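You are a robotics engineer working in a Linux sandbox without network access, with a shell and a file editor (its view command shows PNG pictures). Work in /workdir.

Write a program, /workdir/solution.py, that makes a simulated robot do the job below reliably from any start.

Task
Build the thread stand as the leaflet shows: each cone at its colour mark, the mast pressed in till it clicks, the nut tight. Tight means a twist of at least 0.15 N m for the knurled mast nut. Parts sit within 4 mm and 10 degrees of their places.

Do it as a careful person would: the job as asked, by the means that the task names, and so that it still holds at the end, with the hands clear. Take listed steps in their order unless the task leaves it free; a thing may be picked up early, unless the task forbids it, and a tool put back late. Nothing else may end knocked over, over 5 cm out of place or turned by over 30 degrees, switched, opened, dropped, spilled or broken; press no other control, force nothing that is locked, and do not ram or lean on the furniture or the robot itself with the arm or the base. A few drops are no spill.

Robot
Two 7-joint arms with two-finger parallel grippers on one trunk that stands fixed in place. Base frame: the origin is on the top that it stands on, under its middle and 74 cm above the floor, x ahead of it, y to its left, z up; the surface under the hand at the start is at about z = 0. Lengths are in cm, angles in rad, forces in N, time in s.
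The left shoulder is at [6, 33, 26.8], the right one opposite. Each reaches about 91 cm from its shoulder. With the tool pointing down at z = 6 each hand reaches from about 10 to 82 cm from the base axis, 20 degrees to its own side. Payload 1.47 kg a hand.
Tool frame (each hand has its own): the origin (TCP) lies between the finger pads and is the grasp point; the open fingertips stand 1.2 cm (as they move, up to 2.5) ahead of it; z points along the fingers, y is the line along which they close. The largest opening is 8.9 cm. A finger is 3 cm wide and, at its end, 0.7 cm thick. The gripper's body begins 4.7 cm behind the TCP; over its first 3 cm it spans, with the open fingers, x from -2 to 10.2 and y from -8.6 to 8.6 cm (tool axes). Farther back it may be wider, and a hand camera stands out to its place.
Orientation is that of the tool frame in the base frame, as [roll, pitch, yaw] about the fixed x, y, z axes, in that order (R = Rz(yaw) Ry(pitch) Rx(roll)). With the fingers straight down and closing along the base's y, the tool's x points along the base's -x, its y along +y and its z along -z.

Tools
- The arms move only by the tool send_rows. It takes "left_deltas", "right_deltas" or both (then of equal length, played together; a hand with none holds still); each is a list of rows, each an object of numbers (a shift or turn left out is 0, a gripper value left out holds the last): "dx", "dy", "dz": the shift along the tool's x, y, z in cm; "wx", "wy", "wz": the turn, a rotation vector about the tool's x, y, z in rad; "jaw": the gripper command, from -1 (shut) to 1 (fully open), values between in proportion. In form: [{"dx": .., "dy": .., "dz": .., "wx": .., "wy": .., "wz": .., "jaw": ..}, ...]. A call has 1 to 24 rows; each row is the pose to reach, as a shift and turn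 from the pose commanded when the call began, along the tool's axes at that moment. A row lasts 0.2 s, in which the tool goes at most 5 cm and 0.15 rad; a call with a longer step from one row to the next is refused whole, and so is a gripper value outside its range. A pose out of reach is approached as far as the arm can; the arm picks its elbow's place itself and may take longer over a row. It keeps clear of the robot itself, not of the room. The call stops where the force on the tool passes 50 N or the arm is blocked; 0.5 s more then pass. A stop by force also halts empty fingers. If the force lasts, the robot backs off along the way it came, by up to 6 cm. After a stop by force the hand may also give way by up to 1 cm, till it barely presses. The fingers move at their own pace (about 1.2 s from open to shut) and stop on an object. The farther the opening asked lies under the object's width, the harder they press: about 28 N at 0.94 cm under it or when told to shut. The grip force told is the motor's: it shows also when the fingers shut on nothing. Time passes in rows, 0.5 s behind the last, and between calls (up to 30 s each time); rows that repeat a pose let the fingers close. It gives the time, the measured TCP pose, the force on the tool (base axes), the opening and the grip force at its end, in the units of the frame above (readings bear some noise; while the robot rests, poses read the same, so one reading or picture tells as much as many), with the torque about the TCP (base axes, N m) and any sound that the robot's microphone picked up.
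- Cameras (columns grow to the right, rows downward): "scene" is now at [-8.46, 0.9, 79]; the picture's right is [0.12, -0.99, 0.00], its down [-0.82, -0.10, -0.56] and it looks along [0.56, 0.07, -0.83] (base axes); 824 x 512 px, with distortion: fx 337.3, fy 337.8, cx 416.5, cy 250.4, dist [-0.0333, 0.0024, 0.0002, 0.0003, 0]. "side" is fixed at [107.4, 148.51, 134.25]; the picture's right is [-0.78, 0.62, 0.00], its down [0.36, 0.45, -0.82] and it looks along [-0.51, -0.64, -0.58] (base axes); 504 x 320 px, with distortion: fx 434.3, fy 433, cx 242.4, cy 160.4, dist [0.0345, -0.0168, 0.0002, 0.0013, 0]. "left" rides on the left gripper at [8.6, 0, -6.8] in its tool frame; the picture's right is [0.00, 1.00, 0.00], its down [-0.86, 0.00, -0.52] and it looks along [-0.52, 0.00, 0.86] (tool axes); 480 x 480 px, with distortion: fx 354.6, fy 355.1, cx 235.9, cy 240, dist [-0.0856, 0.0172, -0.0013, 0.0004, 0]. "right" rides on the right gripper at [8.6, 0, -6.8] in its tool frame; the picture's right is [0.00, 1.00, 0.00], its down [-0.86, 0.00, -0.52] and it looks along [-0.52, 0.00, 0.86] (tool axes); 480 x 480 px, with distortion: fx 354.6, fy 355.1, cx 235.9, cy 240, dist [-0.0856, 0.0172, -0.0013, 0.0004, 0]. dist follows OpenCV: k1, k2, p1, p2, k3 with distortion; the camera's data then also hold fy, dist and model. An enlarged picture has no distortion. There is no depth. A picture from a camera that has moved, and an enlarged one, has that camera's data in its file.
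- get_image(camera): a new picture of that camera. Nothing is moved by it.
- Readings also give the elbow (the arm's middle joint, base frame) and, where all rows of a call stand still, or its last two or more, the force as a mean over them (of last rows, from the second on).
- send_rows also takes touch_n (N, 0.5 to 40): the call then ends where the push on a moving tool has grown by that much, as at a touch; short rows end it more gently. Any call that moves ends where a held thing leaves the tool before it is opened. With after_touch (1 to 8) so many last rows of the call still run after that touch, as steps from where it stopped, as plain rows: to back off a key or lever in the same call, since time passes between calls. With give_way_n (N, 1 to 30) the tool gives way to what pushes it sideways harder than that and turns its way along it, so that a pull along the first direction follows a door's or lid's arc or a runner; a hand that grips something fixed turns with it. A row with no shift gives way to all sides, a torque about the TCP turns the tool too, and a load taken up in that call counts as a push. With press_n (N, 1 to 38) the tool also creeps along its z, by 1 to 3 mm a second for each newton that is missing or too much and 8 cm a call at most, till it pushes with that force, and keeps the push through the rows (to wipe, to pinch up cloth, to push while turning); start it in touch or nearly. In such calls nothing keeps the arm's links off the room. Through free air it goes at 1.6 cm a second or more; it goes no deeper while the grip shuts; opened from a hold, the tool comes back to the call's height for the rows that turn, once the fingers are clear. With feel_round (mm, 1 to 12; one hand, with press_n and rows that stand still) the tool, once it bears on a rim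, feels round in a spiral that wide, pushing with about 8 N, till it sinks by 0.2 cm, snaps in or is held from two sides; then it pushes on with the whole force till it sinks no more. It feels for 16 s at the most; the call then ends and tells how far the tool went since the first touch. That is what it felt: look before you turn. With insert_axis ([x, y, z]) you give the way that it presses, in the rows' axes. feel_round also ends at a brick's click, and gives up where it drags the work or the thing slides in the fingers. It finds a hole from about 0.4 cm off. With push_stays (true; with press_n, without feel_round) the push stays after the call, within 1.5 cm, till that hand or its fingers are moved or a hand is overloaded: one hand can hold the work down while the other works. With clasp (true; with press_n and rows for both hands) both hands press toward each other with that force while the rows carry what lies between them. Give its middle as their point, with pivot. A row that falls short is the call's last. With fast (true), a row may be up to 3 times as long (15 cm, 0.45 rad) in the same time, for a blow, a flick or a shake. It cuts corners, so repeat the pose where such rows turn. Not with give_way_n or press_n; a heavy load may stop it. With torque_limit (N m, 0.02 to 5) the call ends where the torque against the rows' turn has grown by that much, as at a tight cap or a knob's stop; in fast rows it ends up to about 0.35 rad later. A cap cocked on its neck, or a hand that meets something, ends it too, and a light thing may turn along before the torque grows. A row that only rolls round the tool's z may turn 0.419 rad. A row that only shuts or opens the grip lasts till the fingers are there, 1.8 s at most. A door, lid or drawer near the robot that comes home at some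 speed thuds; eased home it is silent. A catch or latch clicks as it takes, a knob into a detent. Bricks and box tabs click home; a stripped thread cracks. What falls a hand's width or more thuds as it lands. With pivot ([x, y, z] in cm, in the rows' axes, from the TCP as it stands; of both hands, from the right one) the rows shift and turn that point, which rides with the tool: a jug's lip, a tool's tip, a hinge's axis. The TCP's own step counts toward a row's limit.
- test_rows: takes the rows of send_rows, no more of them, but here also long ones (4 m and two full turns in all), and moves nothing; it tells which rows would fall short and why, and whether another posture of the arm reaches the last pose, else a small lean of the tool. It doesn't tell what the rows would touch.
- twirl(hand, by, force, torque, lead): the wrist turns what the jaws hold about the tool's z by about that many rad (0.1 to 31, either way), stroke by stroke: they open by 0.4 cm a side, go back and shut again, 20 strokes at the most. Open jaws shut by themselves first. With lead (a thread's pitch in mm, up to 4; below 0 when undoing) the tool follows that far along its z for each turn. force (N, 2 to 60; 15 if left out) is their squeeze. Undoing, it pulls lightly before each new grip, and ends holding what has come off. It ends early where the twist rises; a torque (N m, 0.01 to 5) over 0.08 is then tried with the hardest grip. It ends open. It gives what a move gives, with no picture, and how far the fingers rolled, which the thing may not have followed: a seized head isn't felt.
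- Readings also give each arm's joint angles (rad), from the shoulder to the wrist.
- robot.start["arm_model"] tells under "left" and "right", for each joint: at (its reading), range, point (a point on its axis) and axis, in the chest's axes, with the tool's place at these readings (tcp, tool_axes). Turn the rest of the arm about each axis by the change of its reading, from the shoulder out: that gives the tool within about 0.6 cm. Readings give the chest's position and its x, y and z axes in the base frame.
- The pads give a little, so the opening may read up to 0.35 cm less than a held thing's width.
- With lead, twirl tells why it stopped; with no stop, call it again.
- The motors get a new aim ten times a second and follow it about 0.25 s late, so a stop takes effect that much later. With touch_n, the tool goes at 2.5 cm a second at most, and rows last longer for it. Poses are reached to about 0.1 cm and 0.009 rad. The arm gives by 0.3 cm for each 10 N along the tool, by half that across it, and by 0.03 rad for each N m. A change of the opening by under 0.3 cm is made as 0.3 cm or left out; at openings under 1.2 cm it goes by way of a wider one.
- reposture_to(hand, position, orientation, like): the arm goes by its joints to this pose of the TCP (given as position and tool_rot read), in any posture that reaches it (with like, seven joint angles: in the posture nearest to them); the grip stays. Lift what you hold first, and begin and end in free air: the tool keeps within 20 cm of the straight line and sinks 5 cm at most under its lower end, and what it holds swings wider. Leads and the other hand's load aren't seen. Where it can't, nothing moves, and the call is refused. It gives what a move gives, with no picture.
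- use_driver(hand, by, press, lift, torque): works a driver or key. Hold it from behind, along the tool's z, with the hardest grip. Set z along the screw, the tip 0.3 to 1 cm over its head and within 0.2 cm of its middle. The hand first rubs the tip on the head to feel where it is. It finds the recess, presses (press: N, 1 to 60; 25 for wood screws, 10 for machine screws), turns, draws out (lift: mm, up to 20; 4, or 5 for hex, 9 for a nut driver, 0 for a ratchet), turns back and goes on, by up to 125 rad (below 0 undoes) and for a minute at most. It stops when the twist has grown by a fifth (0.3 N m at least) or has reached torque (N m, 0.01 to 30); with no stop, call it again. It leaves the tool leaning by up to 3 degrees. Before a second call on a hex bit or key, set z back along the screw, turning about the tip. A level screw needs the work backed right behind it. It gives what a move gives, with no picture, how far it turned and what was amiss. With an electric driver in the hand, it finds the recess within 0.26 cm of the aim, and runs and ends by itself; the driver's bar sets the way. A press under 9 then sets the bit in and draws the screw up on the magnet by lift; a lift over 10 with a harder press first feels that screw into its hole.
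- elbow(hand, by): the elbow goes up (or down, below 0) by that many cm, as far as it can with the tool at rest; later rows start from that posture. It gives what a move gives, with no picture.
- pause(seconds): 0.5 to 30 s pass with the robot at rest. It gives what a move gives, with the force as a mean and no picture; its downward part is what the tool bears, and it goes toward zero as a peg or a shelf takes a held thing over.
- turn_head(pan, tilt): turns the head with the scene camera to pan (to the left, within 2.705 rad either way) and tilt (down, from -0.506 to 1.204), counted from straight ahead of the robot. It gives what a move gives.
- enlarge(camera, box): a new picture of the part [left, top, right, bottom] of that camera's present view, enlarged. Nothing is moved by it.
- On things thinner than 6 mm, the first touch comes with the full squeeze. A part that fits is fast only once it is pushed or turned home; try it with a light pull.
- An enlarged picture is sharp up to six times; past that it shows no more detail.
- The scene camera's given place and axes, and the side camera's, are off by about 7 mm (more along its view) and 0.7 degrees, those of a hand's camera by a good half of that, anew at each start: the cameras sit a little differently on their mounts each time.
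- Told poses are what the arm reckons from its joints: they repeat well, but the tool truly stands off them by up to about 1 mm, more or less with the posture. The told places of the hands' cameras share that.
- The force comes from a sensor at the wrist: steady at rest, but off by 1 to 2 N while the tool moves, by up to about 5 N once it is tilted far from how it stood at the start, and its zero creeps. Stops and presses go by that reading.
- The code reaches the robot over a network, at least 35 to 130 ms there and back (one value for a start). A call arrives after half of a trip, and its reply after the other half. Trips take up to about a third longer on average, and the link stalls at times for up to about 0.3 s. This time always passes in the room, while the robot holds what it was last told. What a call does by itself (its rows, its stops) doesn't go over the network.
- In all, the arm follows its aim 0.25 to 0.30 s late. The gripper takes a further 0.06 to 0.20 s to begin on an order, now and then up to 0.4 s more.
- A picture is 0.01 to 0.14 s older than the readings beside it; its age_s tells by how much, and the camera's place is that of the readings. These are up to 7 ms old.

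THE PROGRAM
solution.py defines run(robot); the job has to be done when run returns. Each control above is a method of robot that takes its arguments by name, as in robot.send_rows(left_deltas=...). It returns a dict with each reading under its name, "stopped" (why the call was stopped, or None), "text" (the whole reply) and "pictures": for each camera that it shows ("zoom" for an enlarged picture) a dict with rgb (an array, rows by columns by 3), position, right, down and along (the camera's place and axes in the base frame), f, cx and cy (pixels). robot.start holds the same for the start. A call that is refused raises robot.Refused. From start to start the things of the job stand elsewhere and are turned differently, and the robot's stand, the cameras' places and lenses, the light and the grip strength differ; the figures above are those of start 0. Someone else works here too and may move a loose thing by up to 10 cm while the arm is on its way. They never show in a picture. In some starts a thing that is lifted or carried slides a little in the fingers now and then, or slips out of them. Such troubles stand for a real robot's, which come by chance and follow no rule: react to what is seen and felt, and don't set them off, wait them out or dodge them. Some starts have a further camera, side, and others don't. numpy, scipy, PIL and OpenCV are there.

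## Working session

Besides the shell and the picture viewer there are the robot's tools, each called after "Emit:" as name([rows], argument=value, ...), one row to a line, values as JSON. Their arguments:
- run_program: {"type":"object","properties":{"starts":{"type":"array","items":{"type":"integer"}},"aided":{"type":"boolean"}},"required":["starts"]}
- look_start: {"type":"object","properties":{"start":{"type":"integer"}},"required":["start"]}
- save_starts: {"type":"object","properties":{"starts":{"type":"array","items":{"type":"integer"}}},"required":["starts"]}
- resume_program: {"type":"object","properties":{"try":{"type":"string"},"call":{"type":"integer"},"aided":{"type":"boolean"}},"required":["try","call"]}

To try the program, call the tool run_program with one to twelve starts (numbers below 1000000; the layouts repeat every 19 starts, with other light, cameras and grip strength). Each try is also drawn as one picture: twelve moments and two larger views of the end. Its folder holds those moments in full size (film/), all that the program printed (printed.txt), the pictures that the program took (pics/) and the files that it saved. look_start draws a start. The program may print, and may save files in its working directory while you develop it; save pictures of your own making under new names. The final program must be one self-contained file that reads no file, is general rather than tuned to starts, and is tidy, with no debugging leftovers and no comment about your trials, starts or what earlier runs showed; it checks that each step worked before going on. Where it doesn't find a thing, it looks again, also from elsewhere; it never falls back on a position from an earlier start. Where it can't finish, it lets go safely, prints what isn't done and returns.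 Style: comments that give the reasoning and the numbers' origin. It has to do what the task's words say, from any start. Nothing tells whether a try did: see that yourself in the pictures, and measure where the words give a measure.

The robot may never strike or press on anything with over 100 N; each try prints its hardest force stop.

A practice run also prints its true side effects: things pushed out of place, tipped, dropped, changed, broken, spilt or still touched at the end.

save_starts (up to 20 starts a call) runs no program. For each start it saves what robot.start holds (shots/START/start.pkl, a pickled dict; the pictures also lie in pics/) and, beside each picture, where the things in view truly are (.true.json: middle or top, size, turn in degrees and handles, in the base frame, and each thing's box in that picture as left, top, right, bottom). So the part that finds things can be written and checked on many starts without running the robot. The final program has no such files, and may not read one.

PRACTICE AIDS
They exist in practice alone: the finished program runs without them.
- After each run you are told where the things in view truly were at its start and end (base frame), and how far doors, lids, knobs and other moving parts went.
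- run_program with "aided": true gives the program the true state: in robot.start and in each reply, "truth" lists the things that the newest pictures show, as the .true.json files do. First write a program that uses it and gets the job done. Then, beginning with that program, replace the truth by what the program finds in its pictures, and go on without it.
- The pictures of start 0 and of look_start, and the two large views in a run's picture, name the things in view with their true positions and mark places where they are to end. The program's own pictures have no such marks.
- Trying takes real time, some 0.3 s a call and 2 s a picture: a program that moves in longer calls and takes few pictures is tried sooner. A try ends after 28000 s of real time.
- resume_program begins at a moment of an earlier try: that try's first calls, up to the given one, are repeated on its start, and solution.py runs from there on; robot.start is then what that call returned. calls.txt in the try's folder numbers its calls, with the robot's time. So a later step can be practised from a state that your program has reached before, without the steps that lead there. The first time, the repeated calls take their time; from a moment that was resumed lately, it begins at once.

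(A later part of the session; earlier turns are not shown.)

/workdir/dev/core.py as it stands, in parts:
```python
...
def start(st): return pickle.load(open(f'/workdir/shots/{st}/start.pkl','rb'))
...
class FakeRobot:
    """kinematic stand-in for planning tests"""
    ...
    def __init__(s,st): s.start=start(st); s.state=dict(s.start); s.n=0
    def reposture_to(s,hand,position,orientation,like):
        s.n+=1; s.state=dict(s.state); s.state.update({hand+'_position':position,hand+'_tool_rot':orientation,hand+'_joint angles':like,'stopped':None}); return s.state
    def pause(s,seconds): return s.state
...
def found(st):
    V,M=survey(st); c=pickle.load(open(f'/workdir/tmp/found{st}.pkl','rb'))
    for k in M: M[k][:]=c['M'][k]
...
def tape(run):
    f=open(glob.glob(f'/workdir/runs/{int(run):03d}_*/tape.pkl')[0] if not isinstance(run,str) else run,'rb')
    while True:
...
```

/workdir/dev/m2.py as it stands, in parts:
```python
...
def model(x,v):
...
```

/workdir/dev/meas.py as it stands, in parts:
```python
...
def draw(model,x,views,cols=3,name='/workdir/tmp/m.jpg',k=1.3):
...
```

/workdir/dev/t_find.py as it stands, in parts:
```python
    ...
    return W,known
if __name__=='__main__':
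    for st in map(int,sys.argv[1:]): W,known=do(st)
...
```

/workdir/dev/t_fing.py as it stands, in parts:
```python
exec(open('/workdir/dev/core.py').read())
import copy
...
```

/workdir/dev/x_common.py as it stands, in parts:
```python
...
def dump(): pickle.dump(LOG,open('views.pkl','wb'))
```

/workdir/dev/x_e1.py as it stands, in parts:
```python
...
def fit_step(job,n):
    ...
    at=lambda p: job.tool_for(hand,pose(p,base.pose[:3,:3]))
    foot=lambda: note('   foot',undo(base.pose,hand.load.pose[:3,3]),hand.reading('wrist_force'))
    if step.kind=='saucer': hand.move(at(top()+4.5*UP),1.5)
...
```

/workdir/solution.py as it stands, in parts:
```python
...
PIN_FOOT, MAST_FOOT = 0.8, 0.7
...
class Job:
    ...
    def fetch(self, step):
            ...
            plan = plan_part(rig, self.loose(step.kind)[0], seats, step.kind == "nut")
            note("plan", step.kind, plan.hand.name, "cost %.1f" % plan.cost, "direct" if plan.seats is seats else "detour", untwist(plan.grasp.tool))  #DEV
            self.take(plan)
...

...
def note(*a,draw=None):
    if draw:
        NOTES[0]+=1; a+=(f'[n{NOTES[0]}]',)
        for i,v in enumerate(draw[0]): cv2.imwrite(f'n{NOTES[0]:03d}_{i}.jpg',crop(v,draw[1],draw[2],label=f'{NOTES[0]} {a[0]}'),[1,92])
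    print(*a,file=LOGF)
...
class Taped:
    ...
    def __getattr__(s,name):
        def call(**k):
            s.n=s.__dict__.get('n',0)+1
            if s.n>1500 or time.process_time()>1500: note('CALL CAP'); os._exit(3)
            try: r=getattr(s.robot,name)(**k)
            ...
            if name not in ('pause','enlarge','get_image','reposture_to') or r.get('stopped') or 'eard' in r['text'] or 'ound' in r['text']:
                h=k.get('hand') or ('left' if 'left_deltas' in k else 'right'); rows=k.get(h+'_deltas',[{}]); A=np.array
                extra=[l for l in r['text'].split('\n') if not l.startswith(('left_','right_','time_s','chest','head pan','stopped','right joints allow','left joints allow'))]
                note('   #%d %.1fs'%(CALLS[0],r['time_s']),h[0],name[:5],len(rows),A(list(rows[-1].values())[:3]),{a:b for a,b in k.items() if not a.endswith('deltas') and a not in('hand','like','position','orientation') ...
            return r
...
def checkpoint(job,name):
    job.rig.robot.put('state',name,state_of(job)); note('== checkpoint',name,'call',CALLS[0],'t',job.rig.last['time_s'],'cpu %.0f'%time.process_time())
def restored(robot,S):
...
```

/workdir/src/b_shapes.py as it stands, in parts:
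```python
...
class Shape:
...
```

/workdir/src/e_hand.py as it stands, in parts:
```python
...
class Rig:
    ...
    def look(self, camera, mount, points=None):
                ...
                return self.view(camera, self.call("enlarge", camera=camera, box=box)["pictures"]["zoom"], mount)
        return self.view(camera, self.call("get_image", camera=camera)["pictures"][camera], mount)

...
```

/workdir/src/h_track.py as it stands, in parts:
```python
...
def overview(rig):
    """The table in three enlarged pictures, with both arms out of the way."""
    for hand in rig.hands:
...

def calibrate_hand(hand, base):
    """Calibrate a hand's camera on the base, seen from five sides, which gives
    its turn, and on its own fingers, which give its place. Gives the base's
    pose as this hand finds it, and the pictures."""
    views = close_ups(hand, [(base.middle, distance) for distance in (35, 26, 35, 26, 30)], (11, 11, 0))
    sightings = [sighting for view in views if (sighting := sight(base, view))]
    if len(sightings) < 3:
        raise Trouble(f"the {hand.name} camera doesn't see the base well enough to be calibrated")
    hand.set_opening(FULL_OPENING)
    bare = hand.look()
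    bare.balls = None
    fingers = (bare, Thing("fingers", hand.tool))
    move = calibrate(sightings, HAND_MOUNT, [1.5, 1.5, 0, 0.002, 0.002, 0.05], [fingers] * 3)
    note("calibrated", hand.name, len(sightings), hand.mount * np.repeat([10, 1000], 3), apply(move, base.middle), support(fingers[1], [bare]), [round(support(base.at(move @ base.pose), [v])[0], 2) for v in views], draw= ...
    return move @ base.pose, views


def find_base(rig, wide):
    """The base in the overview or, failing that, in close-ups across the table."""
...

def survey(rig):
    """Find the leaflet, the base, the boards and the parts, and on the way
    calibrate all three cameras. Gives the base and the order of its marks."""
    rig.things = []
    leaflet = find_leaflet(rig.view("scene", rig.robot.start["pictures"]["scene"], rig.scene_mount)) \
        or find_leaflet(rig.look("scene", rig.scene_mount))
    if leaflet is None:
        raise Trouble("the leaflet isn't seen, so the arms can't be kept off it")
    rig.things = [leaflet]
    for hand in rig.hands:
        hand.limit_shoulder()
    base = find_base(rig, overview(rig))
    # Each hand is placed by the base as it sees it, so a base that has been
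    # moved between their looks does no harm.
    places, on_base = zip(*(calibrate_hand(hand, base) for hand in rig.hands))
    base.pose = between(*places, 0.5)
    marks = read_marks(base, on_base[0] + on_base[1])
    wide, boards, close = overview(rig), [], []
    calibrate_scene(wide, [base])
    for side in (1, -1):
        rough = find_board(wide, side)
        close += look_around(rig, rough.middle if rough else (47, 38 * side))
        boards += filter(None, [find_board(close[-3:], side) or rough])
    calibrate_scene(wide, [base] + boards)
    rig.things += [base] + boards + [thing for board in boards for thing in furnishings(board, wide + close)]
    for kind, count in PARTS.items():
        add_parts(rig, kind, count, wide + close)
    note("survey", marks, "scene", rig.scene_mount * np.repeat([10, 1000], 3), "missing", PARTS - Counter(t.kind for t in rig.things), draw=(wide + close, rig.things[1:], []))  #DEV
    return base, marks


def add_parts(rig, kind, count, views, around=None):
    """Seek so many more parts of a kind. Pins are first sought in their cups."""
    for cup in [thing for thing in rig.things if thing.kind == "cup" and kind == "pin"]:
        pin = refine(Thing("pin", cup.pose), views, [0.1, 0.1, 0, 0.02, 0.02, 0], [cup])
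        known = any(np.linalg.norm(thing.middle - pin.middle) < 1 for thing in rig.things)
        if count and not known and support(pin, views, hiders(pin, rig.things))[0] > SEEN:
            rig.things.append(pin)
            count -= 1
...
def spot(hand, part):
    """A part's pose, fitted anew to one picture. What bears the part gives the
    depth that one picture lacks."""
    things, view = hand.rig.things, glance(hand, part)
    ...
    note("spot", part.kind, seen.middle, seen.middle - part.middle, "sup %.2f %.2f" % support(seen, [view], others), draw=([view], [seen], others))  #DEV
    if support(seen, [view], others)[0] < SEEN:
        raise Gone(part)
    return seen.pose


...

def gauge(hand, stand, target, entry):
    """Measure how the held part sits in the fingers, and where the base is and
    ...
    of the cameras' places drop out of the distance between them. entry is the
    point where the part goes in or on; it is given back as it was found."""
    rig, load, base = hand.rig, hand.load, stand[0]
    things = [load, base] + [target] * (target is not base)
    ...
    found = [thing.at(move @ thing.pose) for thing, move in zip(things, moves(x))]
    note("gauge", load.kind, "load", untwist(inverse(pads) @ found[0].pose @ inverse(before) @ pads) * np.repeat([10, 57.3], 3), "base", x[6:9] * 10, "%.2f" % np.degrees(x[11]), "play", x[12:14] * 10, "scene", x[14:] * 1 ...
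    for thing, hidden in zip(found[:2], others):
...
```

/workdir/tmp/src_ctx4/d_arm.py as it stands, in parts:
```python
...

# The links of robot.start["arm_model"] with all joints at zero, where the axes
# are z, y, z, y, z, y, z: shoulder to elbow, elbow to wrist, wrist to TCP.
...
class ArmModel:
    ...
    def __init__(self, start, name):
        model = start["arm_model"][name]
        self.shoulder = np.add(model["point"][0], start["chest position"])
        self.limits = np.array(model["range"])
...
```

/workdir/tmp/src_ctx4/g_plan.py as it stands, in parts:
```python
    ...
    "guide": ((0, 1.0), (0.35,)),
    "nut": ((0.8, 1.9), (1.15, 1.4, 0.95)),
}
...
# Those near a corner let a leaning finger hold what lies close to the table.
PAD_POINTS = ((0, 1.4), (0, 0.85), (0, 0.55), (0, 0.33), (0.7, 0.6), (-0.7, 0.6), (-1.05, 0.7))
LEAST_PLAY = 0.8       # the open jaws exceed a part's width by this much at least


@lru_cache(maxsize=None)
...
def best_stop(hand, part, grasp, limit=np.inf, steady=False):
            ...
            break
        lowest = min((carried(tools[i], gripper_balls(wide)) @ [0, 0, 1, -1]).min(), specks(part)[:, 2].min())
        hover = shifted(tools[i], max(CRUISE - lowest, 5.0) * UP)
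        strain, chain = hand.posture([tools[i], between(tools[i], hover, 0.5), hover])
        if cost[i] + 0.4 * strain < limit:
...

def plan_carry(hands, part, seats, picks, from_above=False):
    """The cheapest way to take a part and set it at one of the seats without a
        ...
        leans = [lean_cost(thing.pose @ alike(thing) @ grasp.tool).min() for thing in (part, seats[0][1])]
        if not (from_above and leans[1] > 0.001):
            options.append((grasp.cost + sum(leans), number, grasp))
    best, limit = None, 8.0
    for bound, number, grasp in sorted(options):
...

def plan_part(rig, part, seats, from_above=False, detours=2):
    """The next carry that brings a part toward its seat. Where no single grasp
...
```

```bash
cd /workdir && cat > dev/ed.py <<'E'
def sub(p,*pairs):
    p='/workdir/'+p; s=open(p).read()
    for a,b in pairs:
        assert s.count(a)==1,(p,a,s.count(a))
        s=s.replace(a,b)
    open(p,'w').write(s)
def redo(p,name,text):
    """replace the top-level def or method `name` by text"""
    import re
    p='/workdir/'+p; s=open(p).read()
    m=re.search(r'^( *)def '+name+r'\(.*?(?=\n+(?:\1[^\s\)]|[^\s\)])|\n*\Z)',s,re.S|re.M); assert m,name
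    open(p,'w').write(s[:m.start()]+text.strip('\n')+s[m.end():])
E
python3 - <<'E'
exec(open('/workdir/dev/ed.py').read())
redo('src/h_track.py','find_base','''
def find_base(rig):
    """The base in the overview or, failing that, in close-ups across the table."""
    for place in [None] + SWEEP:
        for base in search("base", overview(rig) if place is None else look_around(rig, place)[:1], []):
            return base.at(shifted(base.pose, -base.pose[2, 3] * UP))
    raise Trouble("the base is nowhere to be seen")
''')
redo('src/h_track.py','calibrate_hand','''
def calibrate_hand(hand, base):
    """Calibrate a hand's camera on the base, seen from five sides, which gives
    its turn, and on its own open fingers, which give its place. Gives the base
    as this hand finds it, and the pictures."""
    hand.set_opening(FULL_OPENING)
    views = close_ups(hand, [(base.middle, distance) for distance in (35, 26, 35, 26, 30)], (11, 11, 0))
    sightings = [sighting for view in views if (sighting := sight(base, view))]
    if len(sightings) >= 3:
        bare = hand.look()
        bare.balls = None
        fingers = [(bare, Thing("fingers", hand.tool))] * 3
        base = base.at(calibrate(sightings, HAND_MOUNT, [1.5, 1.5, 0, 0.002, 0.002, 0.05], fingers) @ base.pose)
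        note("calibrated", hand.name, len(sightings), hand.mount * np.repeat([10, 1000], 3), base.middle, support(fingers[0][1], [bare]), [round(support(base, [v])[0], 2) for v in views], draw=([bare], [fingers[0][1]], []))  #DEV
        if all(support(base, [view])[0] > SURE for view, _, _ in sightings):
            return base, views
    raise Trouble(f"the {hand.name} camera's pictures of the base don't agree")
''')
redo('src/h_track.py','survey','''
def survey(rig):
    """Find the leaflet, the base, the boards and the parts, and on the way
    calibrate all three cameras. Gives the base and the order of its marks."""
    if not rig.things:
        first = rig.view("scene", rig.robot.start["pictures"]["scene"], rig.scene_mount)
        leaflet = find_leaflet(first) or find_leaflet(rig.look("scene", rig.scene_mount))
        if leaflet is None:
            raise Trouble("the leaflet isn't seen, so the arms can't be kept off it")
        rig.things = [leaflet]
        for hand in rig.hands:
            hand.limit_shoulder()
    base = find_base(rig)
    (by_left, from_left), (by_right, from_right) = (calibrate_hand(hand, base) for hand in rig.hands)
    base.pose = between(by_left.pose, by_right.pose, 0.5)
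    wide = overview(rig)
    sightings = [sighting for view in wide if (sighting := sight(base, view))]
    if not sightings or np.linalg.norm(by_left.middle - by_right.middle) > 0.5:
        raise Trouble("the cameras don't agree on where the base is")
    calibrate(sightings, SCENE_MOUNT)

    # The boards, as the hands see them, then fix the scene camera far from the base too.
    sightings = [(view, base, base.pose) for view, _, _ in sightings]
    boards, views = [], list(wide)
    for side in (1, -1):
        rough = find_board(wide, side)
        close = look_around(rig, rough.middle if rough else (47, 38 * side))
        board = find_board(close, side) or rough
        views += close
        boards += [board] if board else []
        sightings += [(view, board, rough.pose) for view in wide if rough and support(board, [view])[1] > 0.3]
    calibrate(sightings, SCENE_MOUNT)
    rig.things += [base] + boards + [thing for board in boards for thing in furnishings(board, views)]
    for kind, count in PARTS.items():
        add_parts(rig, kind, count, views)
    note("survey scene", rig.scene_mount * np.repeat([10, 1000], 3), "missing", rig.missing(), draw=(views, rig.things[1:], []))  #DEV
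    return base, read_marks(base, from_left + from_right)
''')
redo('src/h_track.py','restock','''
def missing(rig):
    """The parts that are neither held nor known to be anywhere."""
    return PARTS - Counter(thing.kind for thing in rig.things + [hand.held for hand in rig.hands if hand.held])


def restock(rig, stand, wide, needed):
    """Bring the loose parts up to date: forget those that the overview no
    longer shows, and seek the missing ones from close by. That starts where the
    overview hints at them and goes on to where they were last known. If none of
    the needed kind is left, it ends with a sweep of the whole table."""
    for thing in [thing for thing in rig.things if thing.kind in PARTS and thing not in stand]:
        if confirmed(thing, wide, rig.things) is False:
            rig.forget(thing)
    hints = [thing.middle for kind, count in missing(rig).items() for thing in search(kind, wide, rig.things, count)]
    places, rig.traces = hints + rig.traces, []
    unfitted = PARTS[needed] - sum(thing.kind == needed for thing in stand)
    note("restock", dict(missing(rig)), "hints", hints, "traces", places[len(hints):])  #DEV
    for number, place in enumerate(places + SWEEP):
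        if not missing(rig) or (number >= len(places) and missing(rig)[needed] < max(unfitted, 1)):
            return
        close = look_around(rig, place)
        for kind, count in missing(rig).items():
            add_parts(rig, kind, count, wide + close, np.r_[place[:2], 18])
        note("  looked round", place, "still missing", dict(missing(rig)), draw=(close, [t for t in rig.things if t.kind in PARTS], []))  #DEV
''')
sub('src/h_track.py',('rig.missing()','missing(rig)'),
('''    if support(seen, [view], others)[0] < SEEN:
        raise Gone(part)
    return seen.pose
''','''    return seen.pose if support(seen, [view], others)[0] > SEEN else None
'''),
('''    """A part's pose, fitted anew to one picture. What bears the part gives the
    depth that one picture lacks."""''','''    """A part's pose, fitted anew to one picture, or None if it isn't about
    where it was. What bears the part gives the depth that one picture lacks."""'''),
('''    point where the part goes in or on; it is given back as it was found."""''','''    point where the part goes in or on. Gives the base's pose and that point."""'''))

sub('src/g_plan.py',
('"nut": ((0.8, 1.9), (1.15, 1.4, 0.95)),','"nut": ((0.8, 2.0), (1.2, 1.45, 1.0)),'),
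('(0.7, 0.6), (-0.7, 0.6), (-1.05, 0.7))','(0.7, 0.6), (-0.7, 0.6), (-1.05, 0.7),\n              (0.8, 0.36), (-0.8, 0.36))'),
('''        lowest = min((carried(tools[i], gripper_balls(wide)) @ [0, 0, 1, -1]).min(), specks(part)[:, 2].min())
        hover = shifted(tools[i], max(CRUISE - lowest, 5.0) * UP)
''','''        # Up there the load clears the clutter, and the empty fingers the part.
        fingers, heights = (carried(tools[i], gripper_balls(wide)) @ [0, 0, 1, -1]).min(), specks(part)[:, 2]
        lift = max(CRUISE - min(fingers, heights.min()), heights.max() + FREE_AIR + 0.2 - fingers, 5.0)
        hover = shifted(tools[i], lift * UP)
'''),
('def plan_carry(hands, part, seats, picks, from_above=False):','def plan_carry(hands, part, seats, picks):'),
('''        if not (from_above and leans[1] > 0.001):
            options.append((grasp.cost + sum(leans), number, grasp))
''','''        options.append((grasp.cost + sum(leans), number, grasp))
'''))
redo('src/g_plan.py','plan_part','''
def resting_places(part, things):
    """Seats on the table: standing if the part stands firmly, else lying."""
    ways = [True] * (part.kind not in ("pin", "mast")) + [False] * (part.kind not in ("saucer", "guide"))
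    return [seat for spot in free_spots(part, things) for standing in ways for seat in resting_seats(part, spot, standing)]


def plan_detour(rig, part, seats):
    """A carry to a free spot, from where another grasp reaches the seats."""
    picks = {}
    for rest in resting_places(part, rig.things):
        plan = plan_carry(rig.hands, part, [rest], picks)
        if plan:
            with rig.supposing(part, rest[1]):
                if plan_carry(rig.hands, rest[1], seats, {}):
                    return plan
        elif not any(picks.values()):
            break
    return None


def plan_next(rig, parts, seats, loose):
    """The next carry that brings one of the parts toward the seats. Where no
    single grasp will do, the part is first set down at a free spot. Where none
    can be got at, a loose neighbour is moved out of the way."""
    plans = []
    for part in parts:
        plans += filter(None, [plan_carry(rig.hands, part, seats, {})])
        if plans and plans[-1].cost < EASY:
            break
    if plans:
        return min(plans, key=lambda plan: plan.cost)
    for part in parts:
        if plan := plan_detour(rig, part, seats):
            return plan
    spans = [(min(part.distance(specks(thing)[:, :3]).min() for part in parts), thing) for thing in loose if thing not in parts]
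    for span, thing in sorted(spans, key=lambda pair: pair[0]):
        picks = {}
        for rest in resting_places(thing, rig.things) if span < 5 else ():
            if plan := plan_carry(rig.hands, thing, [rest], picks):
                return plan
    raise Trouble(f"no grasp brings the {parts[0].name} to its place")
''')
sub('src/g_plan.py',('''LEAST_PLAY = 0.8       # the open jaws exceed a part's width by this much at least
''','''LEAST_PLAY = 0.8       # the open jaws exceed a part's width by this much at least
EASY = 3.0             # about the cost of a carry with room all round and the hand leaning by 45 degrees
'''))
E
cat > src/i_job.py <<'E'


# ---------------------------------------------------------------------------
# The job.
# ---------------------------------------------------------------------------

# A step brings a part's foot to (x, ROW_Y, seat) in the base's frame. On its
# way down the foot meets the hole or the pin at the height entry, and can't
# catch any more below rim. on is the number of the stand's piece that takes it.
Step = namedtuple("Step", "kind x seat entry rim on")
PIN_FOOT = MAST_FOOT = 0.8           # the depth of the holes, as felt
PIN_TOP, MAST_TOP = PIN_FOOT + 9, MAST_FOOT + 18.75
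GUIDE_FOOT, NUT_FOOT = MAST_FOOT + 16.5, MAST_FOOT + 17.5
THREAD = 0.6           # the nut rests this far above its tight place: six turns of an M6 thread
PITCH_MM = 1.0
TWIST = 0.2            # N m; a third over what counts as tight
TOLERANCE = 0.4        # the task's
# Where the load's foot is held for gauging: (above the entry, aside). A saucer
# and the guide would hide what they go on, and a pin or the mast is measured
# again right over its hole.
GAUGING = {"pin": ((10, 0), (1.2, 0)), "mast": ((9, 0), (1.2, 0)), "saucer": ((4.5, 0),), "guide": ((2.5, 2.5),)}
TRIES = 6              # for any one step


def leaflet_steps(marks):
    steps = [Step("pin", x, PIN_FOOT, BASE_TOP, BASE_TOP, 0) for x in STATIONS]
    for kinds, seat in ((["saucer"] * 4, BASE_TOP), (["holder"] * 4, BASE_TOP + 0.27), (marks, BASE_TOP + 0.27)):
        steps += [Step(kind, x, seat, PIN_TOP, PIN_TOP, 1 + i) for i, (kind, x) in enumerate(zip(kinds, STATIONS))]
    mast = len(steps) + 1
    return steps + [Step("mast", 0, MAST_FOOT, SOCKET_TOP, SOCKET_TOP, 0),
                    Step("guide", 0, GUIDE_FOOT, MAST_TOP, NUT_FOOT, mast),
                    Step("nut", 0, NUT_FOOT + THREAD, MAST_TOP, MAST_TOP, mast)]


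def grip(hand, grasp, stop):
    """Come down on a part and shut the fingers on it. Gives the stop as it was
    made, or None if the part isn't there."""
    rig, part = hand.rig, stop.part
    flat = [thing for thing in rig.things if thing.kind in BEARERS]
    solid = [thing for thing in rig.things if thing.kind not in BEARERS and thing is not part]
    # The jaws open wider where there is room for it.
    openings = [grasp.width + play for play in (2.0, 1.4) if room(stop.tool, grasp.width + play, solid) > 0.6
                and room(stop.tool, grasp.width + play, flat, 0, [0]) > 0.12] + [grasp.width + LEAST_PLAY]
    hand.other.park()
    hand.set_opening(openings[0])
    hand.travel(stop.joints)
    seen = spot(hand, part)
    if seen is None:
        return None
    part.pose = seen
    stop = best_stop(hand, part, grasp, steady=True)
    if stop is None:
        raise Trouble(f"the fingers have no room round the {part.name}")
    hand.move(stop.hover)
    hand.approach(stop.tool)
    # 1 cm under the part's width the fingers press with their whole force.
    hand.set_opening(max(grasp.width - 1.0, 0))
    note("grip", hand.opening, "for", grasp.width, "off", 10 * (hand.tool[:3, 3] - stop.tool[:3, 3]))  #DEV
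    if abs(hand.opening - grasp.width) > 0.4:
        hand.set_opening(openings[0])
        return None
    return stop


def release(hand):
    """Open the fingers, not by much since they may be among things, and go up."""
    hand.held = None
    hand.set_opening(hand.opening + LEAST_PLAY + 0.2)
    hand.withdraw()


def carry_over(hand, seats):
    """Bring the load over the best of these seats; None if its grasp suits none."""
    stop = best_seat(hand, seats, Grasp(0, inverse(hand.held.pose), hand.held_width))
    if stop is not None:
        hand.other.park()
        hand.travel(stop.joints)
    return stop


def set_down(hand, seats):
    """Lay the load on the table at the first of the seats that its grasp suits."""
    for seat in seats:
        if stop := carry_over(hand, [seat]):
            if not hand.move(shifted(stop.tool, 0.6 * UP), 0.4, touch_n=4):
                hand.move(shifted(stop.tool, -0.2 * UP), 0.08, touch_n=2.5)
            hand.rig.things.append(stop.part)
            return release(hand)
    raise Trouble(f"there is no place to set the {hand.held.name} down")


def put_aside(hand):
    """Set the load down anywhere; a pin or mast held from above has to stand."""
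    load, things = hand.load, hand.rig.things
    upright = [seat for spot in free_spots(load, things) for seat in resting_seats(load, spot, True)]
    set_down(hand, resting_places(load, things) + upright)


def aim_load(hand, place):
    """The tool pose that brings the load to a pose, or to the nearest like one."""
    load = hand.load
    if load.shape.boxes:
        turn = max((place @ alike(load))[:, :3, :3], key=lambda turn: turn[:, 0] @ load.pose[:3, 0])
    else:
        turn = least_turn(load.axis, place[:3, 2]) @ load.pose[:3, :3]
    return pose(place[:3, 3], turn) @ inverse(hand.held.pose)


def lower(hand, entry, step, end):
    """Lower the load, which hangs just over the entry, till its foot is at the
    height end: slowly past the rim and at the seat, faster in between. Where
    it is held up on the way, the hand feels round for the hole."""
    def foot():
        return hand.load.pose[2, 3] - entry[2] + step.entry

    for height, pace, force in ((step.rim - 0.65, 0.1, 3), (end + 0.6, 0.3, 5), (end - 0.3, 0.08, 3)):
        if foot() > height + 0.1 and hand.rise(height - foot(), pace, touch_n=force):
            break
    note("   lowered to %.2f for %.2f" % (foot(), end), hand.reading("wrist_force"))  #DEV
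    if foot() > min(end + 0.5, step.rim - 0.3):
        hand.send([np.zeros(6)] * 4, press_n=6, feel_round=4, insert_axis=(-hand.tool[2, :3]).tolist())
        note("   felt to %.2f" % foot(), hand.reading("wrist_force"))  #DEV
    if foot() > step.rim - 0.3:
        raise Trouble(f"the {hand.held.name} doesn't find its way in")


class Job:
    def __init__(self, robot):
        self.rig = Rig(robot)
        self.steps = leaflet_steps(CONE_COLOURS)       # till the marks are read
        self.stand = []          # the base, then the parts fitted so far
        self.clicked = self.tight = False
        self.setbacks = 0        # of the load that is held now

    @property
    def step(self):
        return self.steps[min(len(self.stand), len(self.steps)) - 1]

    def placed(self, step):
        return Thing(step.kind, self.stand[0].pose @ pose((step.x, ROW_Y, step.seat)))

    def move_stand(self, place):
        move = shifted(place, -place[2, 3] * UP) @ inverse(self.stand[0].pose)
        for thing in self.stand:
            thing.pose = move @ thing.pose

    def seats(self):
        """The next part's place. The palm may meet the pin's top before a saucer
        or holder is down, so these may be let go to slide the last bit."""
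        seat = self.placed(self.step)
        short = ((0.15, 0.4), (0.3, 0.8), (0.6, 1.3)) * (seat.kind in ("saucer", "holder"))
        return [(0, seat)] + [(cost, seat.at(shifted(seat.pose, by * UP))) for cost, by in short]

    def look_about(self):
        base, marks = survey(self.rig)
        self.stand, self.steps = [base], leaflet_steps(marks)

    def fetch(self):
        """Take up the next part, in a grasp that suits its seat."""
        rig, seats = self.rig, self.seats()
        for _ in range(4):
            loose = [thing for thing in rig.things if thing.kind in PARTS and thing not in self.stand]
            parts = [thing for thing in loose if thing.kind == self.step.kind]
            if not parts:
                raise Trouble(f"no loose {seats[0][1].name} is known")
            plan = plan_next(rig, parts, seats, loose)
            hand, part = plan.hand, plan.pick.part
            note("plan", part.kind, part.middle, hand.name, "cost %.1f" % plan.cost, "direct" if plan.seats is seats else "detour", untwist(plan.grasp.tool))  #DEV
            stop = grip(hand, plan.grasp, plan.pick)
            if stop is None:
                rig.forget(part)
                raise Trouble(f"the {part.name} is no longer where it was")
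            # The fingers centre the part between them.
            hand.held = part.at(shifted(inverse(plan.grasp.tool), undo(hand.tool, stop.tool[:3, 3]) * [1, 0, 1]))
            hand.held_width, self.setbacks = hand.opening, 0
            rig.things.remove(part)
            hand.withdraw()
            if plan.seats is seats:
                return hand
            set_down(hand, plan.seats + resting_places(hand.load, rig.things))
        raise Trouble(f"the {seats[0][1].name} can't be got hold of as it has to be")

    def fit_part(self):
        """Fetch the next part, measure it against its place, put it on, and
        see that it has stayed there."""
        step, rig = self.step, self.rig
        hand = next((hand for hand in rig.hands if hand.held), None) or self.fetch()
        stop = carry_over(hand, self.seats()) if hand.held.kind == step.kind and self.setbacks < 3 else None
        if stop is None:
            put_aside(hand)
            raise Trouble("the part had to be set down for a new grasp")
        base = self.stand[0]
        entry = apply(base.pose, (step.x, ROW_Y, step.entry))
        for above, aside in GAUGING.get(step.kind, ((2.7, 0),)):
            hand.approach(aim_load(hand, pose(entry + above * UP + aside * hand.tool[:3, 1], base.pose[:3, :3])), 1.0)
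            place, entry = gauge(hand, base, self.stand[step.on], entry)
            self.move_stand(place)
            if above > 2:
                entry = apply(place, (step.x, ROW_Y, step.entry)) if step.on == 0 else entry
        if aside:
            hand.approach(aim_load(hand, pose(entry + 2 * UP, base.pose[:3, :3])))
        hand.approach(aim_load(hand, pose(entry + 0.35 * UP, base.pose[:3, :3])), 0.3)
        # The arm lands on whole millimetres, so only whole ones can be made good.
        miss = (entry - hand.load.pose[:3, 3]) * [1, 1, 0]
        if abs(miss).max() > 0.06:
            hand.move(shifted(hand.aim, miss.round(1)))
        note("   miss mm", 10 * miss[:2], 10 * (entry - hand.load.pose[:3, 3])[:2])  #DEV
        rig.sounds = ""
        lower(hand, entry, step, stop.part.pose[2, 3])
        release(hand)
        seat = self.placed(step)
        rig.traces.append(seat.middle)
        view = glance(hand, seat)
        if view is None or not self.admit([view]):
            raise Trouble(f"the {seat.name} isn't seen at its place")

    def admit(self, views):
        """Count the next part as fitted if the pictures show it at its place.
        One that hangs above it is a loose part, to be put on anew."""
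        rig, part = self.rig, self.placed(self.step)
        above = height_above(part, views, rig.things)
        if above is None:
            return False
        rig.traces = []
        rig.things.append(part)
        # A nut may be anywhere on its thread.
        if -TOLERANCE - THREAD * (part.kind == "nut") < above < TOLERANCE:
            self.stand.append(part)
            return True
        part.pose = shifted(part.pose, above * UP)
        return False

    def grip_from_above(self, height, widths):
        """Grip the newest part of the stand with an upright hand, its TCP at
        that height of the part. widths are the part's, along its y and its x."""
        rig, part = self.rig, self.stand[-1]
        loose = rig.replace(part, part.at(part.pose))
        try:
            options = [(stop, hand, grasp) for hand in rig.hands for quarter, width in enumerate(widths)
                       for grasp in [Grasp(0, pose(height * UP, spin(2, quarter * np.pi / 2) @ DOWN), width)]
                       if (stop := best_stop(hand, loose, grasp))]
            if not options:
                raise Trouble(f"no hand gets at the {part.name} from above")
            stop, hand, grasp = min(options, key=lambda option: option[0].cost)
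            stop = grip(hand, grasp, stop)
        finally:
            rig.replace(loose, part)
        if stop is None:
            rig.forget(self.stand.pop())
            raise Trouble(f"the {part.name} is no longer where it was put")
        return hand

    def press_mast(self):
        """Press the mast home. It would slide through the fingers, so they hold
        it where the palm comes to bear on its stud."""
        rig, hand = self.rig, self.grip_from_above(14.3, (1.0, 1.8))
        rig.call("pause", seconds=0.6)
        idle, pushed = hand.reading("wrist_force"), np.zeros(6)
        for _ in range(45):
            force = hand.reading("wrist_force") - idle
            # A catch takes 35 N at most, and the robot stops at 50.
            if force[2] > 42 or "snap" in rig.sounds or "click" in rig.sounds:
                break
            # A step adds 1.5 N. The arm bends aside as it pushes, which would
            # drag the base, so the hand yields to that: 0.015 cm is one newton.
            step = np.r_[np.r_[0.012 * force[:2], -0.12] @ hand.aim[:3, :3], 0, 0, 0]
            pushed += step
            if hand.send([step])["stopped"]:
                break
        hand.send([-0.85 * pushed * (i + 1) / 10 for i in range(10)])
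        # Where no click was heard, a light pull tells whether the catch has taken.
        self.clicked = "snap" in rig.sounds or "click" in rig.sounds or hand.rise(1.5, 0.06, touch_n=8)
        note("pressed", force, repr(rig.sounds), self.clicked)  #DEV
        release(hand)
        if not self.clicked:
            raise Trouble("the mast didn't click")

    def tighten_nut(self):
        """Start the nut on its thread under a light push, run it down, and turn
        it till the wrist feels the twist."""
        rig, nut = self.rig, self.stand[-1]
        hand = self.grip_from_above(2.7, (2.56,))
        ahead = rig.last[f"{hand.name} joints allow a turn about the tool's z of"][0]
        # Turning it back first does no harm, and gives the wrist room.
        for turn in (min(ahead - 3.0, 0), 2.8):
            if turn:
                hand.send([np.r_[0, 0, 0, 0, 0, turn * (i + 1) / 14] for i in range(14)], press_n=4, torque_limit=TWIST)
        rolled, stiff = 0.0, False
        for _ in range(6):
            reply = rig.call("twirl", hand=hand.name, by=12.0, force=15, torque=TWIST, lead=PITCH_MM)
            rolled, stiff = rolled + reply["fingers rolled"], "rose to the torque" in reply["text"]
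            if stiff or reply["stopped"]:
                break
        hand.aim = hand.tool
        hand.withdraw()
        home = nut.at(self.stand[0].pose @ pose((0, ROW_Y, NUT_FOOT)))
        points = corners(home.middle, 3)
        views = [hand.look(points), rig.look("scene", rig.scene_mount, points)]
        above = height_above(home, views, [thing for thing in rig.things if thing is not nut])
        note("nut rolled", rolled, stiff, above)  #DEV
        self.tight = stiff and above is not None and above < THREAD / 2
        if not self.tight:
            raise Trouble("the nut isn't down and tight yet")

    def recover(self):
        """After a trouble: get the hands clear, and see how things lie now."""
        rig = self.rig
        for hand in rig.hands:
            hand.withdraw()
        if not self.stand:
            return
        self.setbacks += 1
        wide = overview(rig)
        self.move_stand(follow_stand(self.stand, wide))
        # A part that slipped out over its place may have dropped right into it.
        seat = self.placed(self.step)
        if seat.kind in missing(rig) and any(np.linalg.norm((trace - seat.middle)[:2]) < 4 for trace in rig.traces):
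            self.admit(look_around(rig, seat.middle))
        restock(rig, self.stand, wide, self.step.kind)

    def next_action(self):
        if not self.stand:
            return self.look_about
        if self.stand[-1].kind == "mast" and not self.clicked:
            return self.press_mast
        if len(self.stand) <= len(self.steps):
            return self.fit_part
        return None if self.tight else self.tighten_nut

    def build(self):
        """Work through the leaflet, with a few tries for each of its steps."""
        tries, troubled = Counter(), False
        while (action := self.next_action()) and tries[action, len(self.stand)] < TRIES:
            tries[action, len(self.stand)] += 1
            try:
                if troubled:
                    self.recover()
                    troubled = False
                    if (action, len(self.stand)) not in tries or action != self.next_action():
                        continue
                checkpoint(self, f"{len(self.stand)}{action.__name__[0]}{tries[action, len(self.stand)]}")  #DEV
                action()
            except Trouble as trouble:
                print(f"Trouble: {trouble}.")
                note("!! TROUBLE", trouble)  #DEV
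                troubled = True

    def finish(self):
        """Let go of what is still held, clear the hands away, and tell the outcome."""
        for hand in self.rig.hands:
            for action in (hand.withdraw, lambda: hand.held and put_aside(hand), hand.park):
                try:
                    action()
                except Trouble as trouble:
                    print(f"Trouble: {trouble}.")
        left = [Thing(step.kind, pose()).name for step in self.steps[max(len(self.stand) - 1, 0):]]
        left += ["the mast's click"] * (not self.clicked) + ["tightening the nut"] * (not self.tight)
        print("Not done: " + ", ".join(left) + "." if left else "The thread stand is built.")


def run(robot):
    job = Job(robot)
    job.build()
    job.finish()
E
python3 - <<'E'
exec(open('/workdir/dev/ed.py').read())
sub('src/h_track.py',('def gauge(hand, stand, target, entry):','def gauge(hand, base, target, entry):'),('rig, load, base = hand.rig, hand.load, stand[0]','rig, load = hand.rig, hand.load'),
('draw=(views, found, [t for t in stand if t not in things]))','draw=(views, found, [t for t in hiders(base, rig.things) if t not in things]))'))
sub('src/i_job.py',('''            if above > 2:
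                entry = apply(place, (step.x, ROW_Y, step.entry)) if step.on == 0 else entry
''',''),
('''        entry = apply(base.pose, (step.x, ROW_Y, step.entry))
        for above, aside in GAUGING.get(step.kind, ((2.7, 0),)):
''','''        for above, aside in GAUGING.get(step.kind, ((2.7, 0),)):
            entry = apply(base.pose, (step.x, ROW_Y, step.entry))
'''))
E
cat > dev/x_dev.py <<'E'
import pickle, time, base64, os
np.set_printoptions(precision=2,suppress=True,linewidth=250,legacy='1.25')
LOGF=open('log.txt','w',buffering=1); CALLS=[0]; NOTES=[0]; DRAW=True
def crop(view,things,others=(),size=480,label=''):
    k=size/view.rgb.shape[0]; A=np.array([[k,0,.5*k-.5],[0,k,.5*k-.5]]); w=int(view.rgb.shape[1]*k)
    if len(things)<6: A[0,2]-=(w-size)/2; w=size
    im=cv2.warpAffine(view.rgb[...,::-1].astype(np.uint8),A,(w,size),flags=cv2.INTER_CUBIC)
    for t in things:
        if not view.inside(view.project(apply(t.pose,t.shape.hull))).any(): continue
        e=view.edges(t,[o for o in hiders(t,list(things)+list(others)) if np.linalg.norm(o.middle-t.middle)<o.shape.radius+t.shape.radius+3])
        for p in view.project(apply(t.pose,e[:,:3]))@A[:,:2].T+A[:,2]: cv2.circle(im,tuple((p*16).round().astype(int)),12 if len(things)<6 else 8,(255,255,0),-1,cv2.LINE_AA,4)
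    cv2.putText(im,str(label),(3,16),0,0.55,(0,0,255),2); return im
def note(*a,draw=None):
    if draw:
        NOTES[0]+=1; a+=(f'[n{NOTES[0]}]',)
        for i,v in enumerate(draw[0] if DRAW else ()): cv2.imwrite(f'n{NOTES[0]:03d}_{i}.jpg',crop(v,draw[1],draw[2],label=f'{NOTES[0]} {a[0]}'),[1,88])
    print(*a,file=LOGF)
def packed(r):
    r=dict(r); r['pictures']={c:dict(p,rgb=cv2.imencode('.png',np.asarray(p['rgb'],np.uint8))[1].tobytes()) for c,p in (r.get('pictures') or {}).items()}; return r
class Taped:
    def __init__(s,robot):
        s.robot=robot; s.start=robot.start; s.Refused=robot.Refused; s.f=open('tape.pkl','wb'); s.put('start',{},packed(robot.start))
    def put(s,*e): pickle.dump(e,s.f); s.f.flush()
    def __getattr__(s,name):
        def call(**k):
            s.n=s.__dict__.get('n',0)+1
            if s.n>2500 or time.process_time()>2500 or time.time()-T0>4500: note('CALL CAP'); os._exit(3)
            try: r=getattr(s.robot,name)(**k)
            except s.Refused as e: s.put(name,k,str(e)); note('   REFUSED',name,e); raise
            s.put(name,k,packed(r)); CALLS[0]+=1
            if name not in ('pause','enlarge','get_image','reposture_to') or r.get('stopped') or r.get('heard'):
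                h=k.get('hand') or ('left' if 'left_deltas' in k else 'right'); rows=k.get(h+'_deltas',[{}]); A=np.array
                extra=[l for l in r['text'].split('\n') if not l.startswith(('left_','right_','time_s','chest','head pan','stopped','right joints allow','left joints allow'))]
                note('   #%d %.1fs'%(CALLS[0],r['time_s']),h[0],name[:5],len(rows),A(list(rows[-1].values())[:3]),{a:b for a,b in k.items() if not a.endswith('deltas') and a not in('hand','like','position','orientation','insert_axis')} or '','p',A(r[h+'_position']),'F',A(r[h+'_wrist_force']),'w',r[h+'_gripper_width'],r[h+'_grip_force'],(r.get('stopped') or '').replace('the force on the tool changed by as much as was asked; the commanded pose now lies on the row\'s line, as far along as the tool got','TOUCH'),*extra)
            return r
        return call
T0=time.time()
def plain(x): return x.tolist() if isinstance(x,np.ndarray) else x
def state_of(job):
    rig=job.rig; st=rig.robot.start
    return dict(start={'arm_model':st['arm_model'],'chest position':plain(st['chest position']),'pictures':{c:{k:(list(v.shape) if k=='rgb' else plain(v)) for k,v in p.items()} for c,p in st['pictures'].items()}},
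        hands=[dict(mount=h.mount.tolist(),camera=h.camera.tolist(),limits=h.model.limits.tolist(),held=h.held and (h.held.kind,h.held.pose.tolist()),aim=h.aim.tolist(),plain=dict(held_width=float(h.held_width),free_height=float(h.free_height))) for h in rig.hands],scene=rig.scene_mount.tolist(),
        things=[(t.kind,t.pose.tolist()) for t in rig.things],stand=[rig.things.index(t) for t in job.stand],calls=CALLS[0],time=rig.last['time_s'],
        job={k:v for k,v in vars(job).items() if type(v) in (int,bool,float)},rig=dict(sounds=rig.sounds,at_rest=rig.at_rest),traces=[plain(t) for t in rig.traces])
def checkpoint(job,name):
    job.rig.robot.put('state',name,state_of(job)); note('== checkpoint',name,'call',CALLS[0],'t',job.rig.last['time_s'],'cpu %.0f'%time.process_time(),'real %.0f'%(time.time()-T0))
def restored(robot,S):
    st=dict(robot.start); st.update(S['start']); st['pictures']={c:dict(p,rgb=np.zeros(p['rgb'],np.uint8)) for c,p in S['start']['pictures'].items()}; robot.start=st
    job=Job(robot); rig=job.rig; rig.scene_mount[:]=S['scene']; CALLS[0]=S['calls']; rig.at_rest=False
    for h,s in zip(rig.hands,S['hands']):
        h.mount[:]=s['mount']; h.camera=np.array(s['camera']); h.model.limits=np.array(s['limits']); h.held=s['held'] and Thing(s['held'][0],np.array(s['held'][1]))
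        vars(h).update(s.get('plain',{})); h.aim=np.array(s.get('aim',h.aim))
    rig.things=[Thing(k,twist(untwist(np.array(p)))) for k,p in S['things']]; job.stand=[rig.things[i] for i in S['stand']]
    vars(job).update(S.get('job',{})); vars(rig).update(S.get('rig',{})); rig.traces=[np.array(t) for t in S.get('traces',[])]
    return job
def begin(robot):
    robot=Taped(robot)
    return restored(robot,STATE) if STATE else Job(robot)
def ending(job):
    r=job.rig.robot.get_image(camera='scene')
    if job.stand: note('END base',job.stand[0].middle,'sounds',job.rig.sounds)
def run(robot):
    job=begin(robot); job.build(); job.finish(); checkpoint(job,'end')
E
cat > dev/t_plan2.py <<'E'
exec(open('/workdir/dev/core.py').read())
def scene(st):
    c=pickle.load(open(f'/workdir/tmp/found{st}.pkl','rb')); T=[Thing(k,p) for k,p in c['things']]
    if st==17: T=[t for t in T if t.kind!='nut']+[Thing('nut',pose((45.9,10.2,1.28),spin(0,np.pi/2)))]
    return [settled(t,T) if t.kind in HOLDS else t for t in T]
if __name__=='__main__':
  for st in map(int,sys.argv[1:]):
    job=Job(FakeRobot(st)); rig=job.rig; rig.things=scene(st); job.stand=[rig.things[1]]; t0=time.time(); o=[]
    for h in rig.hands: h.limit_shoulder(); h.park()
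    for step in job.steps:
        seats=job.seats(); t1=time.time(); s=''
        for n in range(4):
            loose=[t for t in rig.things if t.kind in PARTS and t not in job.stand]; parts=[t for t in loose if t.kind==step.kind]; part=parts[0]
            try: plan=plan_next(rig,parts,seats,loose)
            except Trouble: s+=f' FAIL{part.middle}'; break
            part=plan.pick.part; lean=np.degrees(np.arccos(np.clip(-plan.pick.tool[2,2],-1,1)))
            s+=f"{'' if n==0 else '>'}{'' if part.kind==step.kind else '['+part.kind+']'}{plan.hand.name[0]}{plan.cost:.1f}"+(f'/{lean:.0f}' if lean>5 else '')
            if plan.seats is seats: break
            part=rig.replace(part,plan.seats[0][1])
        if time.time()-t1>8: s+=f'({time.time()-t1:.0f}s)'
        o.append(step.kind[:2]+':'+s); job.stand.append(rig.replace(part,seats[0][1]))
    print(st,'t%.0f'%(time.time()-t0),*o,flush=True)
E
export OMP_NUM_THREADS=1; (python3 dev/t_plan2.py 0 2 4 6 8 10 12 14 16 18 > tmp/p0.txt 2>&1 & python3 dev/t_plan2.py 1 3 5 7 9 11 13 15 17 > tmp/p1.txt 2>&1; wait); cat tmp/p0.txt tmp/p1.txt
```

```text
0 t27 pi:r0.5 pi:l0.5 pi:l0.5 pi:l0.5 sa:r2.1/15 sa:l2.2 sa:r2.3 sa:r2.3 ho:l0.8 ho:r0.8 ho:r3.5/20(9s) ho:l3.7/21 re:l0.5 ye:l0.6 te:l0.5 pi:l0.5 ma:l2.1/31 gu:l1.2 nu:l0.8
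2 t29 pi:r0.6 pi:r0.6 pi:r0.6 pi:r0.7 sa:r2.3 sa:r2.3 sa:r2.0/7 sa:r2.6/15 ho:r0.8 ho:r0.8 ho:l3.7/19(10s) ho:r4.2/19 re:l0.5 ye:l2.2/23 te:l0.5 pi:l0.6 ma:l2.1/45 gu:l1.1 nu:l0.8
4 t30 pi:r0.5 pi:r0.5 pi:r0.6 pi:r0.6 sa:r2.3 sa:r2.0/9 sa:r2.2 sa:r1.8/5 ho:r0.8 ho:r0.8 ho:r3.6/64(8s) ho:r4.6/20 re:r0.7/15 ye:l0.5 te:l0.7 pi:l0.5 ma:l2.1/45 gu:l1.1 nu:l0.8
6 t29 pi:r0.6 pi:r0.6 pi:r0.5 pi:r0.5 sa:r2.3 sa:r2.2 sa:r2.5 sa:r2.3 ho:r0.9 ho:l0.9/7 ho:r3.5/64(10s) ho:r4.8/20 re:l0.7 ye:r0.5 te:l0.6 pi:l0.6 ma:l2.2/30 gu:l1.2 nu:l3.1/32
8 t42 pi:r0.6 pi:r0.6 pi:r0.6 pi:r0.6 sa:r2.3 sa:r2.3 sa:r1.9/15 sa:r2.3 ho:r0.9 ho:r4.3/19(11s) ho:r4.4/19 ho:l0.9>r3.7/66(14s) re:l0.5 ye:l0.5 te:l0.7 pi:l0.5 ma:l2.0/45 gu:l1.0 nu:l0.8
10 t27 pi:l0.6 pi:l0.5 pi:l0.5 pi:l0.5 sa:l2.2 sa:r1.8/8 sa:r2.2 sa:r2.2 ho:r1.0/15 ho:r0.9 ho:r0.8 ho:l0.8 re:l0.6 ye:l0.6 te:l0.8 pi:l0.7 ma:l2.2/45 gu:l1.1 nu:l3.0/15
12 t55 pi:r0.5 pi:r0.5 pi:r0.5 pi:l0.5 sa:r2.4 sa:r2.2 sa:r2.2 sa:r2.2 ho:l0.8 ho:r3.3/63(11s) ho:l0.7>l3.9/36(17s) ho:l0.7/6>l3.9/36(13s) re:l0.6 ye:l0.5 te:l0.5 pi:l0.5 ma:l2.1/45 gu:l1.0 nu: FAIL[51.21 15.64  1.  ]
14 t22 pi:l0.6 pi:r0.5 pi:l0.6 pi:l0.6 sa:r2.3 sa:r2.2 sa:r1.9/15 sa:l2.5/15 ho:r0.8 ho:r0.8 ho:r0.9/15 ho:l0.9 re:l0.6 ye:l0.6 te:l0.7 pi:l0.6 ma:l2.2/45 gu:l1.3 nu:l0.9
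16 t26 pi:r0.6 pi:r0.5 pi:r0.6 pi:r0.5 sa:r2.3 sa:r2.3 sa:r2.3 sa:l2.3/16 ho:r0.9 ho:r0.8 ho:r3.2/16 ho:r4.7/20 re:r0.7/15 ye:r0.5 te:l0.5 pi:l0.5 ma:l1.9/45 gu:l1.0 nu:l0.8
18 t16 pi:r0.7 pi:r0.6 pi:r0.6 pi:r0.6 sa:r2.3 sa:r2.4 sa:r2.5 sa:r2.4 ho:r0.9 ho:r0.9 ho:r5.5/20 ho: FAIL[ 46.78 -32.1    1.04] re:r0.6 ye:r0.5 te:l0.5 pi:r0.5 ma:l2.0/45 gu:l1.4/15 nu: FAIL[42.94 -1.73  1.  ]
1 t48 pi:r0.6 pi:r0.6 pi:l0.5 pi:l0.5 sa:l2.2 sa:r2.2 sa:r2.0/8 sa:r2.3 ho:l0.8 ho:l1.0/15(14s) ho:r3.3/65 ho:r0.8>r3.5/66(14s) re:l0.6 ye:l0.5 te:l0.5 pi:l0.8 ma:l2.1/45 gu:l1.1 nu:l0.8
3 t10 pi:r0.5 pi:r0.6 pi:l0.5 pi:r0.5 sa:r2.2 sa:r2.3 sa:r2.4 sa:r2.3 ho:r0.8 ho:r0.8 ho:r0.8 ho:r0.8 re:l0.7 ye:l0.6 te:l0.6 pi:l0.6 ma:l2.2/45 gu:l1.3 nu:r0.8/7
5 t16 pi:r0.6 pi:r0.5 pi:l0.5 pi:l0.5 sa:r2.3 sa:r2.3 sa:r2.3 sa:r2.2 ho:r0.8 ho:r0.8 ho:r0.8 ho:l3.7/19 re:l0.5 ye:l2.7/19 te:l0.5 pi:l0.7 ma:l2.1/30 gu:l1.0 nu:l0.9
7 t37 pi:r0.6 pi:r0.5 pi:r0.6 pi:l0.6 sa:r2.2 sa:r2.2 sa:r1.8/15 sa:l2.3 ho:r0.8 ho:r0.8 ho:l4.4/20 ho:r0.9/10>r4.0/66(18s) re:l0.6 ye:l0.7 te:l0.7 pi:l0.7 ma:l2.3/45 gu:l1.1 nu:l0.9
9 t32 pi:r0.6 pi:r0.6 pi:l0.6 pi:l0.5 sa:r2.3 sa:r2.3 sa:r2.0/9 sa:r1.9/15 ho:r0.8 ho:l0.8 ho:r3.4/64 ho:l0.8>l3.8/21(13s) re:l0.5 ye:l2.1/34 te:l0.7 pi:l0.5 ma:l2.1/45 gu:l1.0 nu:l0.9
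11 t23 pi:r0.5 pi:r0.5 pi:l0.5 pi:l0.5 sa:r2.3 sa:r2.3 sa:r2.0/23 sa:r2.0/16 ho:r0.8 ho:l0.9 ho:r0.8 ho:l4.3/19 re:l0.6 ye:l0.6 te:l0.6 pi:l0.5 ma:l2.0/45 gu:l1.1 nu:l1.0
13 t26 pi:r0.6 pi:r0.5 pi:r0.5 pi:r0.5 sa:r2.3 sa:r2.2 sa:r2.3 sa:r2.2 ho:r0.8 ho:r0.8 ho:r0.8 ho:r4.4/20 re:l0.6 ye:r0.5 te:l0.5 pi:l0.6 ma:l2.3/45 gu:l1.1 nu:r3.3/13
15 t21 pi:r0.6 pi:r0.6 pi:l0.5 pi:l0.5 sa:r2.3 sa:l2.2 sa:r2.3 sa:r2.1/8 ho:r0.8 ho:r0.9 ho:r0.9 ho:r0.9 re:l0.5 ye:l1.8/17 te:l0.7/7 pi:l0.7 ma:l1.9/45 gu:l1.0 nu:l0.8
17 t23 pi:r0.6 pi:r0.7 pi:r0.6 pi:r0.6 sa:r2.4 sa:r2.2 sa:r2.0/7 sa:r2.0/10 ho:r0.9 ho:r0.9 ho:r0.9 ho:r3.4/33 re:l0.6 ye:r0.5 te:l0.6 pi:r0.5 ma:l2.2/44 gu:l1.1 nu:l3.0/15
```

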